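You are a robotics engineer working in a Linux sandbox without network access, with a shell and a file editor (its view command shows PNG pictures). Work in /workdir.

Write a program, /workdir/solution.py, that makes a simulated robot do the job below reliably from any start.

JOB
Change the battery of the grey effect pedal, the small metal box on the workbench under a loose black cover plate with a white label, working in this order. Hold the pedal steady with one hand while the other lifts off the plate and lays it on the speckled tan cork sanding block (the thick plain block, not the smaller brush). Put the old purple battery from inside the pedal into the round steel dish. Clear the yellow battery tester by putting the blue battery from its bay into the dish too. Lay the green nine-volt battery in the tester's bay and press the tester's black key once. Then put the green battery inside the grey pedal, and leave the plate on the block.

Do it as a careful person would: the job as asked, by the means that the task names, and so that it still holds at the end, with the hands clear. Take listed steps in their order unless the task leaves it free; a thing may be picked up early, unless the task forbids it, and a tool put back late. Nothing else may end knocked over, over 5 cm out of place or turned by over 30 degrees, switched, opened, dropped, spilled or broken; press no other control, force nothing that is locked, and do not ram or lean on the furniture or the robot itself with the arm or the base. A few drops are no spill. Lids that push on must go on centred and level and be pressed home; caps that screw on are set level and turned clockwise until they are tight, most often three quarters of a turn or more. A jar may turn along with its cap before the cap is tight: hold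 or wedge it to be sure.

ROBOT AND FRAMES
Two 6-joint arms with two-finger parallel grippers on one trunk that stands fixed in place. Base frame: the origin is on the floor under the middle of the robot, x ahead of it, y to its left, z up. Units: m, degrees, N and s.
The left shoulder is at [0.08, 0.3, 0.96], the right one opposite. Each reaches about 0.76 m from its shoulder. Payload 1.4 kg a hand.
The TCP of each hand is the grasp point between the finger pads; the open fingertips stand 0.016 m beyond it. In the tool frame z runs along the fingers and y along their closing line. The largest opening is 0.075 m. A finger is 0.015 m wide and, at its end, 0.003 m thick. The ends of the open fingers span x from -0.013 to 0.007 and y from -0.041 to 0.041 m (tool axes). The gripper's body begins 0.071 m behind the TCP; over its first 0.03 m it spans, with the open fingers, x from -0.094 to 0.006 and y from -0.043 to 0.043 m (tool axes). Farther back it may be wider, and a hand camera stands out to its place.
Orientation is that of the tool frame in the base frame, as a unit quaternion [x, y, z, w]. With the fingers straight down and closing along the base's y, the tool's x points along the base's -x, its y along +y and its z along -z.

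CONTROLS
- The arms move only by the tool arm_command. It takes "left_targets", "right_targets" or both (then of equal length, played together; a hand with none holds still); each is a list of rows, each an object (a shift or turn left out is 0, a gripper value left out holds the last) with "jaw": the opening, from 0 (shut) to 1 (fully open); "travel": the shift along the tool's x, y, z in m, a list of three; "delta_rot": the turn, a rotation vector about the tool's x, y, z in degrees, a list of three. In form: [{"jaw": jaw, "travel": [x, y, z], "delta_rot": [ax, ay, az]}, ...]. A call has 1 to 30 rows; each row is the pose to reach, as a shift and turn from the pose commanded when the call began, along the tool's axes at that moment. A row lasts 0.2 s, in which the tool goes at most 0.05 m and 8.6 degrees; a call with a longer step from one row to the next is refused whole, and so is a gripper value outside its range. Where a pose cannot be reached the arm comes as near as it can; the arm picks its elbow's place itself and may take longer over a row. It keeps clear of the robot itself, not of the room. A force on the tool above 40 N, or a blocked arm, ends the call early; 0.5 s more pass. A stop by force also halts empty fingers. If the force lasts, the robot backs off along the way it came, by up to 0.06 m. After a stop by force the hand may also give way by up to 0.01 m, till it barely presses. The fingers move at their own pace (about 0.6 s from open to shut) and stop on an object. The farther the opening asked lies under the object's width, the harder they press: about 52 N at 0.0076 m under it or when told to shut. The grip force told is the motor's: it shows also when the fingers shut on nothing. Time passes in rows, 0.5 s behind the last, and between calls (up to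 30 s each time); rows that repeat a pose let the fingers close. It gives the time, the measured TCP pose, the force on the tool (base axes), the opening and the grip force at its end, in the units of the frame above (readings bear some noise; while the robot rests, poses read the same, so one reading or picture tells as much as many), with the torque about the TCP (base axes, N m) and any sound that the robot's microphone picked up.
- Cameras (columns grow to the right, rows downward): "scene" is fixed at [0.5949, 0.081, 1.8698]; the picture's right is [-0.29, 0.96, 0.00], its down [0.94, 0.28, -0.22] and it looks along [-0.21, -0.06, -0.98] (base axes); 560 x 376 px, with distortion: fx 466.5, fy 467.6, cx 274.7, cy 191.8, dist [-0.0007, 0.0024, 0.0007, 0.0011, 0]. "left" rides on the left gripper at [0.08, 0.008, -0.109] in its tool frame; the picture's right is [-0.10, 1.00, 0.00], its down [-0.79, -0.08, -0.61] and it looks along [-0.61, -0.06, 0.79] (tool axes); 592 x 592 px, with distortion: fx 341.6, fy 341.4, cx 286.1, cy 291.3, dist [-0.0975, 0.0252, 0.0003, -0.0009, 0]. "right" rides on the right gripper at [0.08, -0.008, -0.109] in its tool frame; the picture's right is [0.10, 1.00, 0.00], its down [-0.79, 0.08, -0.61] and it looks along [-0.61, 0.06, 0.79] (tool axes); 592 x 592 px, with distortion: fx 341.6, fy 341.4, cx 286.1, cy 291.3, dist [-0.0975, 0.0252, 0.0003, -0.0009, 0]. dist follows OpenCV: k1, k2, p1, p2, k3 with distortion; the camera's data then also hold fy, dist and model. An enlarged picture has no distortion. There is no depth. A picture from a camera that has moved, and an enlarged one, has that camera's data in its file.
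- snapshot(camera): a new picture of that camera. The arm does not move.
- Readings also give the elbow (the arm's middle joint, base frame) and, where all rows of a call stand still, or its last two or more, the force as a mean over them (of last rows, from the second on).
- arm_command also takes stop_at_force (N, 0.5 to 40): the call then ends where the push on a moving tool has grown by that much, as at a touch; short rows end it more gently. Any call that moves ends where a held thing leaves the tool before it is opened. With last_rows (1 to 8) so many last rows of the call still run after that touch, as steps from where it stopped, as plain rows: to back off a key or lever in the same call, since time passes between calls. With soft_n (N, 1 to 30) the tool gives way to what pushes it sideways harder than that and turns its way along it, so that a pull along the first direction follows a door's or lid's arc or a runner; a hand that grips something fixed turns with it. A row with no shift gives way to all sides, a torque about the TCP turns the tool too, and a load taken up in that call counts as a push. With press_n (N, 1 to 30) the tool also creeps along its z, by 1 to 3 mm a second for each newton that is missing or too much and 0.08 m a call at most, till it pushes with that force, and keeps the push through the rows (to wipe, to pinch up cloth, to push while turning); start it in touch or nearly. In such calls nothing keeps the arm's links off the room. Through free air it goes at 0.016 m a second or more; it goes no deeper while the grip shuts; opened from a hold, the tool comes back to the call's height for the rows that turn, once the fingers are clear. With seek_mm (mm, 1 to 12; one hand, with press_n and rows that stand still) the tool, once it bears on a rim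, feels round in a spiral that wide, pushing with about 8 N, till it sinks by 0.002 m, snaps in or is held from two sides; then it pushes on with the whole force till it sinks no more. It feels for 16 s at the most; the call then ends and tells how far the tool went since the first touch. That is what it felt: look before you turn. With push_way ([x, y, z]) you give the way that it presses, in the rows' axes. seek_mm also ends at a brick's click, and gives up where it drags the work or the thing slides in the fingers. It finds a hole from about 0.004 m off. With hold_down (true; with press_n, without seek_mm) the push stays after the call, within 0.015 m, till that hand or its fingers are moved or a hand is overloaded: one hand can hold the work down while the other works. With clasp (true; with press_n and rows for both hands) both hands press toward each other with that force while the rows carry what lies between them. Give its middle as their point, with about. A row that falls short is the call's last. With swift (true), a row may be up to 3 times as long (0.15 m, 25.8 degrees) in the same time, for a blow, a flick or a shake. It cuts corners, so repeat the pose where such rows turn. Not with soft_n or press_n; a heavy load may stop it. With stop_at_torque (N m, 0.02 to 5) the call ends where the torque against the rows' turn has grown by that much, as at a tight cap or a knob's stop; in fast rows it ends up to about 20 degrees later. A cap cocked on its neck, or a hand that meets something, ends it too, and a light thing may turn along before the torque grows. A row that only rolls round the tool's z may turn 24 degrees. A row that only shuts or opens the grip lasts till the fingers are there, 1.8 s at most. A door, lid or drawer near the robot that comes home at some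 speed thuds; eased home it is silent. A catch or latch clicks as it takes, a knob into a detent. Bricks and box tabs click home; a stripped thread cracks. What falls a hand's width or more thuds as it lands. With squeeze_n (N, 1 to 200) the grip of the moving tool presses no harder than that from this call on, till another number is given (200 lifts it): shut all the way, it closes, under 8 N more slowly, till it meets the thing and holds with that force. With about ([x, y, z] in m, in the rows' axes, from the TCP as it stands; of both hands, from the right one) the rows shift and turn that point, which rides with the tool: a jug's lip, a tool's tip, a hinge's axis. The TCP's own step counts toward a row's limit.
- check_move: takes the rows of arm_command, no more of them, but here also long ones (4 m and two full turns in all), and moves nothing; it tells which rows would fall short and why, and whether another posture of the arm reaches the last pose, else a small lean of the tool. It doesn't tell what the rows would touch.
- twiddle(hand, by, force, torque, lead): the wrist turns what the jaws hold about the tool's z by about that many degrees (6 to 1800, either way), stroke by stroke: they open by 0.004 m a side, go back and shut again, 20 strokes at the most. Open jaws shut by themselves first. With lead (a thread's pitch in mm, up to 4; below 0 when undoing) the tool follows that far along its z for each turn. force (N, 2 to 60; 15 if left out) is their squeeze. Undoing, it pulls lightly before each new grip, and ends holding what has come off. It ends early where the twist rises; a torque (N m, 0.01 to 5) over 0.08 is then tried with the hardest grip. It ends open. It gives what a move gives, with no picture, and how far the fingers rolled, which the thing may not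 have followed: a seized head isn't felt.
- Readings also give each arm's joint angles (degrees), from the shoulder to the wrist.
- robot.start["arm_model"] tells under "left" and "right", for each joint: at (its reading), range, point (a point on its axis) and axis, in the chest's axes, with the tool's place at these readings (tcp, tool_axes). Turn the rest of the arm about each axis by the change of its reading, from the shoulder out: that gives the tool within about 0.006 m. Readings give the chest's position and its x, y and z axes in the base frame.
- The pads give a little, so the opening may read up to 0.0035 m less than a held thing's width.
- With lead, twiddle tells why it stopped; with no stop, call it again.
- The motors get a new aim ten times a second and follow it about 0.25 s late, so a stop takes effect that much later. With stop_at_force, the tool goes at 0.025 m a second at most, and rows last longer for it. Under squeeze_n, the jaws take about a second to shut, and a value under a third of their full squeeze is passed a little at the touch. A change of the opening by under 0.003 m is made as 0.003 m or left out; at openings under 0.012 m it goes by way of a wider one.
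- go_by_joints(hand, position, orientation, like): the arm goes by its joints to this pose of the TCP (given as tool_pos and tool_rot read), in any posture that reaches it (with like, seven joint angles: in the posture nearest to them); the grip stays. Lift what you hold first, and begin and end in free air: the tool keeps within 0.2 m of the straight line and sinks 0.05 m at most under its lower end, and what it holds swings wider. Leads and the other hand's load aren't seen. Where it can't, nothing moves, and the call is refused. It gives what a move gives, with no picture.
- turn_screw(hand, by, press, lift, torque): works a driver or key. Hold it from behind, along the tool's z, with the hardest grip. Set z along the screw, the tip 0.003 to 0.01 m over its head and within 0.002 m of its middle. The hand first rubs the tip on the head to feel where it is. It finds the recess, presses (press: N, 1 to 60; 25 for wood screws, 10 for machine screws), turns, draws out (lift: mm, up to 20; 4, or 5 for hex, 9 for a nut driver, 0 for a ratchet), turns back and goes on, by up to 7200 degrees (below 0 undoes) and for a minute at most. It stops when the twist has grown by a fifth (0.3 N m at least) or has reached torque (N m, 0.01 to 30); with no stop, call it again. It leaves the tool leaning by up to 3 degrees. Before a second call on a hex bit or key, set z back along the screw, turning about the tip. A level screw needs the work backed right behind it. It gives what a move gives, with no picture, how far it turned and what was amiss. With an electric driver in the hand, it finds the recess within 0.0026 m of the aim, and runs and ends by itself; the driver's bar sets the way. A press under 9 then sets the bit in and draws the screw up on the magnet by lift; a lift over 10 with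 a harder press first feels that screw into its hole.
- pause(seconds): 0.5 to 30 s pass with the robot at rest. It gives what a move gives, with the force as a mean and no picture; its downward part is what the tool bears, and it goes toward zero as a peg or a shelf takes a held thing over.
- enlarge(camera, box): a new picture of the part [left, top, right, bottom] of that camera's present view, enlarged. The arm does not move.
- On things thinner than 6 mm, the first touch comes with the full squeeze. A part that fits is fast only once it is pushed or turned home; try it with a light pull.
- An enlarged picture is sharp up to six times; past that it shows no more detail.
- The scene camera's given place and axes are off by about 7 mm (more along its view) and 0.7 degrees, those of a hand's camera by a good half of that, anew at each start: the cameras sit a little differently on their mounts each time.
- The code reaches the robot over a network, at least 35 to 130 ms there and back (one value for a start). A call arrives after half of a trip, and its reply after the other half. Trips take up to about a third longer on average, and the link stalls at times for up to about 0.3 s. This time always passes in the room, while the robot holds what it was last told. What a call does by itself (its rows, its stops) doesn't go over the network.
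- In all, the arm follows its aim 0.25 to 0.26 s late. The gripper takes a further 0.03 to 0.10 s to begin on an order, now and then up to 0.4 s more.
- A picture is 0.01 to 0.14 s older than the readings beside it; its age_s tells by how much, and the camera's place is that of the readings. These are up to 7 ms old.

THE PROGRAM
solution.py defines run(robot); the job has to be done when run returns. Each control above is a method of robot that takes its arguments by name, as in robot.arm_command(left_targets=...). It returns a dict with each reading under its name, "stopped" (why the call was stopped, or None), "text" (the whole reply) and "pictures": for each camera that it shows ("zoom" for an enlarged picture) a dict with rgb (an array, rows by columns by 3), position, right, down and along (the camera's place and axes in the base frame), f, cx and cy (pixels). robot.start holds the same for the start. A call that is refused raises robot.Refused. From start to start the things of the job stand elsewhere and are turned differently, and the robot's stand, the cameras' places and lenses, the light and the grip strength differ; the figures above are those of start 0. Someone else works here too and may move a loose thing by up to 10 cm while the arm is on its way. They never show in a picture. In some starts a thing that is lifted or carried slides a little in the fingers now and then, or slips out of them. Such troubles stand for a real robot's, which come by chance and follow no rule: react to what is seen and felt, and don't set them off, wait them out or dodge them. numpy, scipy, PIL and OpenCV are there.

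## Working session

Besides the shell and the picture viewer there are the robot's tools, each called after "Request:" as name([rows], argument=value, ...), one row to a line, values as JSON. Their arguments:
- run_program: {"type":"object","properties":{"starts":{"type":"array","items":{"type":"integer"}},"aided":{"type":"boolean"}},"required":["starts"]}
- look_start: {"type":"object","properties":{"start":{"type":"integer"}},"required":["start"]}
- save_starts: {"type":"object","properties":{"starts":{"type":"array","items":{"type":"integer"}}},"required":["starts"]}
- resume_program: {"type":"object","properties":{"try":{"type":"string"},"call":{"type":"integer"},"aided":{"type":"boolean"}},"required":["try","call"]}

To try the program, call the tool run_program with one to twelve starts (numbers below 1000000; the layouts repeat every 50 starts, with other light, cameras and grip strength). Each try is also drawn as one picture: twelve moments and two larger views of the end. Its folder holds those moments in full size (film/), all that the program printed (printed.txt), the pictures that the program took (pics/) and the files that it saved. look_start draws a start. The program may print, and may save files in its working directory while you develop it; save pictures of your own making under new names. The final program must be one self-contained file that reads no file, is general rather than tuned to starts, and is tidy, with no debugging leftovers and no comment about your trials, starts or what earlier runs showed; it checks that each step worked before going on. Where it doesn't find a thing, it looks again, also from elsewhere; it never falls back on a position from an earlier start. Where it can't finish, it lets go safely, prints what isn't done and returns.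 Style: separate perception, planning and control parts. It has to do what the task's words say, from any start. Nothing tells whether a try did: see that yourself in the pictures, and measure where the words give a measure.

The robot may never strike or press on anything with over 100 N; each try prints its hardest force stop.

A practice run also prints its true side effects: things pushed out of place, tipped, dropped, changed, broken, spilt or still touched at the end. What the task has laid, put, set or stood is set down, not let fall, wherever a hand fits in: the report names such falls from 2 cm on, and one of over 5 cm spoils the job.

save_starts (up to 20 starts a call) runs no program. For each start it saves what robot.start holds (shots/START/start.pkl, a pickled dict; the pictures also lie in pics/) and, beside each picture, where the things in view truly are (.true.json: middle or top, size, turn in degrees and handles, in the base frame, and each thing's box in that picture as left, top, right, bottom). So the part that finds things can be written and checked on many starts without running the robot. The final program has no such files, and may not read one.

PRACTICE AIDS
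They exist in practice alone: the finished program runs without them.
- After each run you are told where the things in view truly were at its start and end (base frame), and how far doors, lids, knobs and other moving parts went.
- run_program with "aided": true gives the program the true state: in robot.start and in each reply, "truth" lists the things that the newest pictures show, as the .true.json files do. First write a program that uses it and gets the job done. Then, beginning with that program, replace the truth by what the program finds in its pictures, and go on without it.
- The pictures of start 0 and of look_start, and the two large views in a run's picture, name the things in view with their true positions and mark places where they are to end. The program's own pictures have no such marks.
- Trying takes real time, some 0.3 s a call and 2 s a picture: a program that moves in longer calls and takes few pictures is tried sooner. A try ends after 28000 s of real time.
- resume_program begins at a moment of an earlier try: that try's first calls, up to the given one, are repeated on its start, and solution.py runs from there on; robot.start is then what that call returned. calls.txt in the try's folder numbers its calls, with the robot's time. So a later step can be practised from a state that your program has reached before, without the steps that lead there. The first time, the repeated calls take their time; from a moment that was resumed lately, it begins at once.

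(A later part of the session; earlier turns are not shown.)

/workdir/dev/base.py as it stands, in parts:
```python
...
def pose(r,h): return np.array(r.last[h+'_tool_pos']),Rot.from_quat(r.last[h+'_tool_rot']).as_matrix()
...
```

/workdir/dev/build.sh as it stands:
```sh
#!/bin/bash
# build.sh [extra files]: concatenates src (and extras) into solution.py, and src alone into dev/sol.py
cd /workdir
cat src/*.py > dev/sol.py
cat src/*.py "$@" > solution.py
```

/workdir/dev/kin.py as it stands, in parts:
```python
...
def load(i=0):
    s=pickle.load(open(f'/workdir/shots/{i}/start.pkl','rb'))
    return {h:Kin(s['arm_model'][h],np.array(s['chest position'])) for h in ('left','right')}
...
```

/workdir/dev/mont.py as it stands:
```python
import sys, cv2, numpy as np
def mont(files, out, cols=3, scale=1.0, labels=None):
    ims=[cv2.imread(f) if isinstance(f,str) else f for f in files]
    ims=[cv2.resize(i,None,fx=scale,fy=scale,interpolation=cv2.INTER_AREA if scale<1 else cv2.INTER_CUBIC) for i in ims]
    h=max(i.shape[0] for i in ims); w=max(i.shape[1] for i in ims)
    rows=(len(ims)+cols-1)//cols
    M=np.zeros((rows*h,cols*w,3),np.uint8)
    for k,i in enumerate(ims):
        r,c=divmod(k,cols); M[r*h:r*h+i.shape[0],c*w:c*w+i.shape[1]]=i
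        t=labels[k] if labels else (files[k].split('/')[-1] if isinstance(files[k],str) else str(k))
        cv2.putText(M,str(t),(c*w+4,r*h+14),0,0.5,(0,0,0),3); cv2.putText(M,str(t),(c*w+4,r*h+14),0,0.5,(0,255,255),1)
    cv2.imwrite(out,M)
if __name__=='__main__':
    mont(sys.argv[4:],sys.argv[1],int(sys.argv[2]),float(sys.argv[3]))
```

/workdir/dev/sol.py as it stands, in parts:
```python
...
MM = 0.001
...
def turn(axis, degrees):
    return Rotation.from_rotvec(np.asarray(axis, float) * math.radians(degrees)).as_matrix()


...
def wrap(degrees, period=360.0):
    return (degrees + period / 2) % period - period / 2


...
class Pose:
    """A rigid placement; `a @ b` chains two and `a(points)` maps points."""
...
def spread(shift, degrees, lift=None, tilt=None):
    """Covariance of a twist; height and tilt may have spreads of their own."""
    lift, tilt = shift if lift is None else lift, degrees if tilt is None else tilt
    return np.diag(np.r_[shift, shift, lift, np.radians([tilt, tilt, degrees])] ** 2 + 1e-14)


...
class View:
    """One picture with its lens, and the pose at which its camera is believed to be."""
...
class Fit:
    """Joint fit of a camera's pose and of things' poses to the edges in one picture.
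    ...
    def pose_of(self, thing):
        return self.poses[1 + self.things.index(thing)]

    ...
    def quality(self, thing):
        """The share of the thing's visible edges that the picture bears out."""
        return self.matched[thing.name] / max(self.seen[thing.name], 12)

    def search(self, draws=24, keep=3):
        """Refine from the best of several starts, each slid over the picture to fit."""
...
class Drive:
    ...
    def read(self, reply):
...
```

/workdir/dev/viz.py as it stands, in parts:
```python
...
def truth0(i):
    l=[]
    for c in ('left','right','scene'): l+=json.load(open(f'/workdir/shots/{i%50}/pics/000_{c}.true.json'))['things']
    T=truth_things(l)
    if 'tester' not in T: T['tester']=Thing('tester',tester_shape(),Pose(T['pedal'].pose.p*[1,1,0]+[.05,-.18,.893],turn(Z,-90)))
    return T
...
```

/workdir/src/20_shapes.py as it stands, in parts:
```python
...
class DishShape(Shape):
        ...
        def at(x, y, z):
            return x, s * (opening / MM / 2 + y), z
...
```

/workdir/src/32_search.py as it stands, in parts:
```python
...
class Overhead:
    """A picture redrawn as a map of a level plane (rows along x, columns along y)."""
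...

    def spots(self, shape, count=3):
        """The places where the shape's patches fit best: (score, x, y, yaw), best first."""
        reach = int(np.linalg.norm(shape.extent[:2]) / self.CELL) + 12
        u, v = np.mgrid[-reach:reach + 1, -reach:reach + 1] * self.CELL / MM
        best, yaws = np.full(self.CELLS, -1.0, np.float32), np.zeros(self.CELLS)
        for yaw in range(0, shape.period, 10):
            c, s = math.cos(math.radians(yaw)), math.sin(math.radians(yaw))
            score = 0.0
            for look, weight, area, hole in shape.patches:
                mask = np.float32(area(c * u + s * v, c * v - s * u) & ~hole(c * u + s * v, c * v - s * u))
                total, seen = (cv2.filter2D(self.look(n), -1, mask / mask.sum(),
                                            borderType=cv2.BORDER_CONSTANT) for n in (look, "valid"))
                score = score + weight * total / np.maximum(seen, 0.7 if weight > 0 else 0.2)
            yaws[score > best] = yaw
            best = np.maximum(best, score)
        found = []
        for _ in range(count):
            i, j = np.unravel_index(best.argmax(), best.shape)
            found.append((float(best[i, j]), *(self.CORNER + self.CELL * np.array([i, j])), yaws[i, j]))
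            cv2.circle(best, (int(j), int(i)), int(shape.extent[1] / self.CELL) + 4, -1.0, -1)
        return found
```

```bash
cd /workdir; python3 - <<'E'
s=open('src/32_search.py').read()
i=s.index('    def spots(')
s=s[:i]+'''    def spots(self, shape, count=4):
        """The places where the shape's patches fit best: (score, x, y, yaw), best first."""
        reach = int(np.linalg.norm(shape.extent[:2]) / self.CELL) + 12
        u, v = np.mgrid[-reach:reach + 1, -reach:reach + 1] * self.CELL / MM
        yaws = np.arange(0, shape.period, 15)
        scores = np.zeros((len(yaws), *self.CELLS), np.float32)
        for score, c, s in zip(scores, np.cos(np.radians(yaws)), np.sin(np.radians(yaws))):
            x, y = c * u + s * v, c * v - s * u
            for look, weight, area, hole in shape.patches:
                mask = np.float32(area(x, y) & ~hole(x, y))
                total, seen = (cv2.filter2D(self.look(name), -1, mask / mask.sum(),
                                            borderType=cv2.BORDER_CONSTANT) for name in (look, "valid"))
                score += weight * total / np.maximum(seen, 0.7 if weight > 0 else 0.2)
        found = []
        for _ in range(count):
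            k, i, j = np.unravel_index(scores.argmax(), scores.shape)
            found.append((float(scores[k, i, j]), *(self.CORNER + self.CELL * np.array([i, j])), yaws[k]))
            for score in scores[np.abs(wrap(yaws - yaws[k], shape.period)) <= 45]:
                pass
            near = np.hypot(*(np.indices(self.CELLS).T - (i, j)).T) * self.CELL < shape.extent[0]
            scores[(np.abs(wrap(yaws - yaws[k], shape.period)) <= 45)[:, None, None] & near] = -1
        return found


'''
s=s.replace('''            for score in scores[np.abs(wrap(yaws - yaws[k], shape.period)) <= 45]:
                pass
''','')
open('src/32_search.py','w').write(s)
E
cat > dev/t14.py <<'E'
from viz import *
import time
np.set_printoptions(suppress=True,linewidth=200,precision=2)
def one(i):
    s=pickle.load(open(f'shots/{i}/start.pkl','rb')); v=View(s['pictures']['scene']); TT=truth0(i); o=[]; t0=time.time(); off=None; found=[]
    for n in('plate','tester','block','dish','green','blue'):
        T=TT[n]; sp=Overhead(v,v.pose,T.pose.p[2]+T.shape.extent[2]).spots(T.shape); R=[]
        for sc,x,y,yaw in sp:
            if sc<.25: continue
            c=T.at(Pose((x,y,T.pose.p[2]),turn(Z,yaw))); f=Fit(v,spread(0,0),[(c,spread(.004,6,0,0))],found).search(draws=6,keep=2)
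            R.append((sc*f.quality(c),sc,f.quality(c),f.pose_of(c)))
        if not R: o.append(n+' --- !'); continue
        R.sort(key=lambda r:-r[0]); _,sc,q,p=R[0]; found.append(T.at(p))
        if off is None: off=p.p-T.pose.p
        d=np.linalg.norm(p.p-T.pose.p-off); dy=wrap(p.yaw-T.pose.yaw,T.shape.period)
        other=[r for r in R if np.linalg.norm(r[3].p-p.p)>.02 or abs(wrap(r[3].yaw-p.yaw,T.shape.period))>20]
        o.append(f"{n[:2]} {sc:.2f} {q:.2f}/"+(f"{other[0][1]:.2f} {other[0][2]:.2f}" if other else ' '*9)+f" {d*1e3:2.0f} {dy:3.0f}"+('!' if d>.015 or abs(dy)>15 else ' '))
    return f'{i:2d} '+'|'.join(o)
import multiprocessing as mp
cv2.setNumThreads(1)
for l in mp.Pool(2).map(one,range(40)): print(l)
E
dev/build.sh; OMP_NUM_THREADS=1 python3 dev/t14.py
```

```text
 0 pl 0.91 0.74/0.57 0.30  0  -0 |te 0.78 0.78/0.70 0.28  3   1 |bl 0.82 0.98/0.51 0.39  1  -0 |di 0.96 0.94/0.40 0.10  2  -0 |gr 0.69 0.95/0.39 0.47  2   0 |bl 0.95 0.84/0.50 0.58  1   3 
 1 pl 0.89 0.70/0.61 0.33  0   0 |te 0.69 0.85/0.69 0.35  3   2 |bl 0.83 0.95/0.47 0.37  1   0 |di 0.95 0.98/0.52 0.22  1   0 |gr 0.79 0.97/0.34 0.41  1   2 |bl 0.95 0.87/0.49 0.62  4  -1 
 2 pl 0.69 0.68/0.54 0.29  0  -1 |te 0.58 0.82/0.54 0.23  2  -1 |bl 0.91 0.97/0.47 0.39  1  -0 |di 0.95 0.86/0.37 0.33  3  -0 |green --- !|bl 0.81 0.94/0.47 0.48  0   0 
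 3 pl 0.90 0.71/0.56 0.33  0  -0 |te 0.43 0.90/0.40 0.31  1  -1 |bl 0.88 0.88/0.47 0.29  1   0 |di 0.84 0.92/0.50 0.26  1   0 |gr 0.77 0.92/0.44 0.38  2   0 |bl 0.95 0.81/0.60 0.55  4   0 
 4 pl 0.91 0.64/0.59 0.41  0  -3 |te 0.78 0.74/0.71 0.26  3   1 |bl 0.92 0.94/0.51 0.37  1   0 |di 0.95 0.99/0.66 0.24  2   0 |gr 0.94 0.97/0.52 0.36  1   0 |bl 1.04 0.83/0.47 0.53  4  -3 
 5 pl 0.90 0.74/0.62 0.37  0  -1 |te 0.72 0.80/0.70 0.29  1   1 |bl 0.90 0.95/0.51 0.42  1  -1 |di 0.94 0.97/0.40 0.19  2   0 |gr 0.81 0.90/0.45 0.53  2  -2 |bl 1.00 0.81/0.52 0.58  2  -0 
 6 pl 0.90 0.75/0.65 0.39  0   1 |te 0.79 0.80/0.77 0.31  5   2 |bl 0.91 0.97/0.45 0.37  2   1 |di 0.96 0.97/0.51 0.05  3  -0 |gr 0.91 0.95/0.47 0.51  2   1 |bl 1.06 0.78/0.56 0.42  3   1 
 7 pl 0.90 0.70/0.49 0.29  0  -0 |te 0.74 0.72/0.72 0.28  2   2 |bl 0.50 0.41/0.49 0.33 33  89!|di 0.95 0.97/0.53 0.15  2   0 |gr 0.75 0.92/0.40 0.37  3  -1 |bl 0.87 0.84/0.42 0.55  3   0 
 8 pl 0.88 0.76/0.58 0.25  0   0 |te 0.57 0.88/0.56 0.34  3  -0 |bl 0.78 0.95/0.44 0.37  4   0 |di 0.90 0.98/0.58 0.08  2   0 |gr 0.92 0.92/0.58 0.42  1   1 |bl 0.91 0.98/0.51 0.55  6  -0 
 9 pl 0.89 0.67/0.56 0.26  0  -4 |te 0.67 0.84/0.61 0.31  3  -0 |bl 0.93 0.96/0.46 0.50  4  -1 |di 0.94 0.99/0.45 0.21  2   0 |gr 0.82 0.99/0.53 0.37  2   1 |bl 1.03 0.92/0.57 0.40  4   0 
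10 pl 0.90 0.69/0.59 0.34  0  -1 |te 0.78 0.78/0.72 0.27  4   2 |bl 0.53 0.97/0.41 0.44  2   0 |di 0.95 0.96/0.37 0.12  3   0 |gr 0.95 0.97/0.51 0.39  2   1 |bl 1.02 0.82/0.49 0.55  2   4 
11 pl 0.90 0.64/0.58 0.37  0  -2 |te 0.76 0.81/0.69 0.25  5   1 |bl 0.73 0.93/0.43 0.40  1   0 |di 0.96 0.99/0.42 0.14  3   0 |gr 0.62 0.97/0.40 0.49  4   2 |bl 1.00 0.90/0.46 0.55  6   2 
12 pl 0.91 0.68/0.69 0.34  0  -1 |te 0.69 0.79/0.64 0.24  3   2 |bl 0.90 0.93/0.54 0.38  1  -0 |di 0.94 0.97/0.34 0.27  1   0 |gr 0.79 0.96/0.45 0.41  1   0 |bl 0.94 0.83/0.45 0.55  2   3 
13 pl 0.90 0.73/0.59 0.33  0  -1 |te 0.73 0.78/0.69 0.24  1   1 |bl 0.97 0.97/0.62 0.23  1  -0 |di 0.94 0.99/0.32 0.30  1  -0 |gr 0.88 0.95/0.49 0.50  1   0 |bl 1.08 0.81/0.58 0.66  2   0 
14 pl 0.90 0.69/0.58 0.38  0  -1 |te 0.76 0.78/0.75 0.27  1   2 |bl 0.74 0.96/0.38 0.35  2  -1 |di 0.95 0.96/0.58 0.18  1   0 |gr 0.79 0.95/0.35 0.51  2   0 |bl 1.00 0.83/0.51 0.40  3   1 
15 pl 0.91 0.72/0.54 0.29  0  -1 |te 0.75 0.72/0.70 0.23  3  -1 |bl 0.47 0.96/0.29 0.26  0   0 |di 0.96 0.96/0.49 0.18  0   0 |gr 0.88 0.91/0.47 0.45  2   2 |bl 1.05 0.90/0.54 0.41  2  -0 
16 pl 0.90 0.66/0.57 0.34  0  -2 |te 0.72 0.81/0.66 0.27  4   1 |bl 0.92 0.96/0.47 0.47  2  -0 |di 0.95 0.97/0.48 0.14  3  -0 |gr 0.85 0.97/0.43 0.39  6  -1 |bl 1.02 0.88/0.51 0.44  6   1 
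17 pl 0.90 0.78/0.52 0.33  0  -1 |te 0.60 0.85/0.53 0.26  3  -1 |bl 0.90 0.97/0.49 0.44  3  -2 |di 0.95 0.77/0.59 0.16  5  -0 |gr 0.62 0.92/0.52 0.52  2  -1 |bl 0.94 0.89/0.54 0.51  3  -1 
18 pl 0.71 0.70/0.58 0.23  0  -2 |te 0.65 0.82/0.61 0.23  3  -2 |bl 0.91 0.95/0.48 0.43  1   0 |di 0.77 0.97/0.47 0.07  1   0 |gr 0.85 0.83/0.71 0.49  5  -3 |bl 1.11 0.88/0.66 0.41  5  -0 
19 pl 0.88 0.71/0.55 0.41  0  -1 |te 0.54 0.82/0.52 0.33  1   2 |bl 0.60 0.89/0.38 0.37  1  -0 |di 0.87 0.97/0.55 0.16  2  -0 |gr 0.81 0.96/0.45 0.52  2   1 |bl 0.76 0.98/0.40 0.52  4  -0 
20 pl 0.81 0.71/0.56 0.30  0  -1 |te 0.62 0.90/0.63 0.25  2  -0 |bl 0.49 0.98/0.54 0.30  3  -0 |di 0.40 0.80/0.38 0.21  1   0 |gr 0.96 0.95/0.76 0.33  4   2 |bl 0.95 0.77/0.66 0.49  1  -0 
21 pl 0.88 0.72/0.60 0.37  0   1 |te 0.56 0.82/0.56 0.43  4   2 |bl 0.89 0.90/0.48 0.36  5   1 |di 0.91 0.96/0.43 0.16  3   0 |gr 0.85 0.95/0.46 0.49  5   2 |bl 0.94 0.91/0.49 0.52  6  -0 
22 pl 0.90 0.68/0.54 0.36  0  -2 |te 0.78 0.79/0.72 0.26  2   1 |bl 0.92 0.99/0.54 0.33  2   0 |di 0.95 0.96/0.34 0.30  1  -0 |gr 0.87 0.99/0.49 0.52  1   1 |bl 0.99 0.82/0.49 0.54  2   3 
23 pl 0.89 0.76/0.67 0.46  0  -0 |te 0.62 0.88/0.58 0.28  1   1 |bl 0.63 0.96/0.56 0.26  2   0 |di 0.94 0.97/0.43 0.10  1   0 |gr 0.83 0.98/0.42 0.43  2  -0 |bl 0.99 0.92/0.53 0.56  3  -1 
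24 pl 0.79 0.64/0.60 0.29  0  -1 |te 0.64 0.86/0.66 0.23  5  -0 |bl 0.74 0.82/0.50 0.30  7  -0 |di 0.93 0.65/0.56 0.21  3   0 |gr 0.65 0.93/0.47 0.39  5   1 |bl 0.89 0.97/0.54 0.56  3   1 
25 pl 0.91 0.69/0.54 0.31  0  -2 |te 0.74 0.83/0.67 0.28  2   1 |bl 0.81 0.96/0.50 0.22  1  -0 |di 0.94 0.99/0.44 0.10  1   0 |gr 0.83 0.96/0.42 0.37  2  -1 |bl 0.97 0.88/0.51 0.55  1   2 
26 pl 0.86 0.78/0.60 0.32  0  -1 |te 0.57 0.84/0.62 0.29  2  -1 |bl 0.86 0.92/0.55 0.34  1   0 |di 0.97 0.98/0.64 0.12  1  -0 |gr 0.51 0.64/0.32 0.61  5 -23!|bl 0.96 0.96/0.67 0.43  5   0 
27 pl 0.89 0.79/0.55 0.36  0  -0 |te 0.61 0.83/0.59 0.26  5   1 |bl 0.58 0.98/0.40 0.40  2  -1 |di 0.86 0.84/0.40 0.11  2  -0 |gr 0.86 0.94/0.55 0.43  1  -2 |bl 1.03 0.69/0.63 0.59  2  -4 
28 pl 0.91 0.72/0.62 0.35  0   0 |te 0.73 0.78/0.67 0.23  4   2 |bl 0.78 0.98/0.52 0.35  2  -0 |di 0.95 0.95/0.53 0.23  2   0 |gr 0.70 0.96/0.37 0.35  1  -1 |bl 0.90 0.85/0.53 0.58  1   3 
29 pl 0.88 0.72/0.53 0.39  0  -1 |te 0.74 0.78/0.76 0.39  5   0 |bl 0.72 0.93/0.57 0.35  7  -0 |di 0.91 0.93/0.58 0.24  3   0 |gr 0.89 0.96/0.49 0.51  4   0 |bl 1.00 0.93/0.53 0.59  8   2 
30 pl 0.90 0.67/0.65 0.38  0  -3 |te 0.77 0.81/0.70 0.26  1   0 |bl 0.89 0.95/0.48 0.35  2  -1 |di 0.94 0.98/0.31 0.08  1  -0 |gr 1.00 0.98/0.53 0.49  3  -2 |bl 1.06 0.84/0.52 0.54  4   2 
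31 pl 0.90 0.75/0.51 0.29  0  -0 |te 0.75 0.77/0.72 0.24  6   1 |bl 0.93 0.90/0.53 0.36  3  -0 |di 0.93 0.71/0.35 0.18  5   0 |gr 0.80 0.98/0.49 0.50  5   1 |bl 1.03 0.75/0.55 0.54  5   4 
32 pl 0.89 0.70/0.55 0.29  0  -1 |te 0.72 0.78/0.67 0.26  1   1 |bl 0.77 0.94/0.51 0.27  2  -1 |di 0.96 0.99/0.58 0.21  3  -0 |gr 0.82 0.92/0.44 0.42  2  -4 |bl 1.01 0.92/0.49 0.45  3  -1 
33 pl 0.90 0.64/0.60 0.40  0  -3 |te 0.79 0.79/0.73 0.26  1   0 |bl 0.89 0.91/0.49 0.39  1  -0 |di 0.95 0.88/0.37 0.09  2  -0 |gr 0.95 0.97/0.51 0.49  2   0 |bl 1.14 0.88/0.63 0.38  4  -2 
34 pl 0.90 0.76/0.49 0.31  0  -0 |te 0.73 0.66/0.72 0.31  6   3 |bl 0.78 0.93/0.45 0.39  3   0 |di 0.92 0.67/0.50 0.21  3   0 |gr 0.79 0.94/0.39 0.41  5  -0 |bl 0.90 0.80/0.51 0.60  2   2 
35 pl 0.86 0.75/0.54 0.36  0  -2 |te 0.64 0.83/0.67 0.26  0   1 |bl 0.88 0.95/0.53 0.43  3  -0 |di 0.98 0.98/0.49 0.08  1   0 |gr 0.96 0.98/0.66 0.46  4  -0 |bl 1.01 0.96/0.53 0.59  3   1 
36 pl 0.88 0.76/0.58 0.29  0  -0 |te 0.30 0.89/0.30 0.39  1   1 |bl 0.78 0.94/0.50 0.33  3  -1 |di 0.93 0.97/0.44 0.16  1   0 |gr 0.85 0.83/0.50 0.33  4  -3 |bl 0.89 0.88/0.52 0.51  4   0 
37 pl 0.91 0.80/0.59 0.30  0   0 |te 0.38 0.85/0.37 0.34  8   2 |bl 0.56 0.95/0.50 0.39  5   1 |di 0.45 0.13/0.46 0.11 518  -0!|gr 0.81 0.42/0.69 0.37  7  26!|bl 0.88 0.83/0.63 0.65  4   1 
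38 pl 0.91 0.73/0.56 0.31  0   1 |te 0.76 0.78/0.71 0.25  5   0 |bl 0.80 0.98/0.42 0.36  3   1 |di 0.96 0.86/0.39 0.09  4   0 |gr 0.54 0.95/0.30 0.48  3   2 |bl 0.90 0.79/0.45 0.58  3   4 
39 pl 0.56 0.32/0.58 0.30  0  66!|te 0.27 0.87/0.26 0.45 429   2!|bl 0.59 0.87/0.37 0.24 419   1!|di 0.66 0.61/0.44 0.19 417  -0!|gr 0.59 0.54/0.75 0.36 475  44!|bl 1.05 0.80/0.66 0.56 423  -1!
```

```bash
cd /workdir; python3 dev/mont.py view/a.png 2 1.35 shots/2/pics/000_scene.png shots/7/pics/000_scene.png shots/37/pics/000_scene.png shots/39/pics/000_scene.png; python3 - <<'E'
import pickle,numpy as np
s=pickle.load(open('/workdir/shots/0/start.pkl','rb')); print(s['arm_model']['left']['range'],s['arm_model']['right']['range'])
print(np.round([pickle.load(open(f'/workdir/shots/{i}/start.pkl','rb'))['pictures']['scene']['position'] for i in (2,7,37,39)],2))
E
```

```text
[[-148.0, 173.0], [-88.0, 118.0], [0.0, 0.0], [2.0, 175.0], [-88.0, 88.0], [2.0, 178.0], [-118.0, 118.0]] [[-148.0, 173.0], [-88.0, 118.0], [0.0, 0.0], [2.0, 175.0], [-88.0, 88.0], [2.0, 178.0], [-118.0, 118.0]]
[[ 0.83  0.2   1.72]
 [ 0.48 -0.16  1.86]
 [ 1.07 -0.37  1.46]
 [ 0.85 -0.59  1.49]]
```

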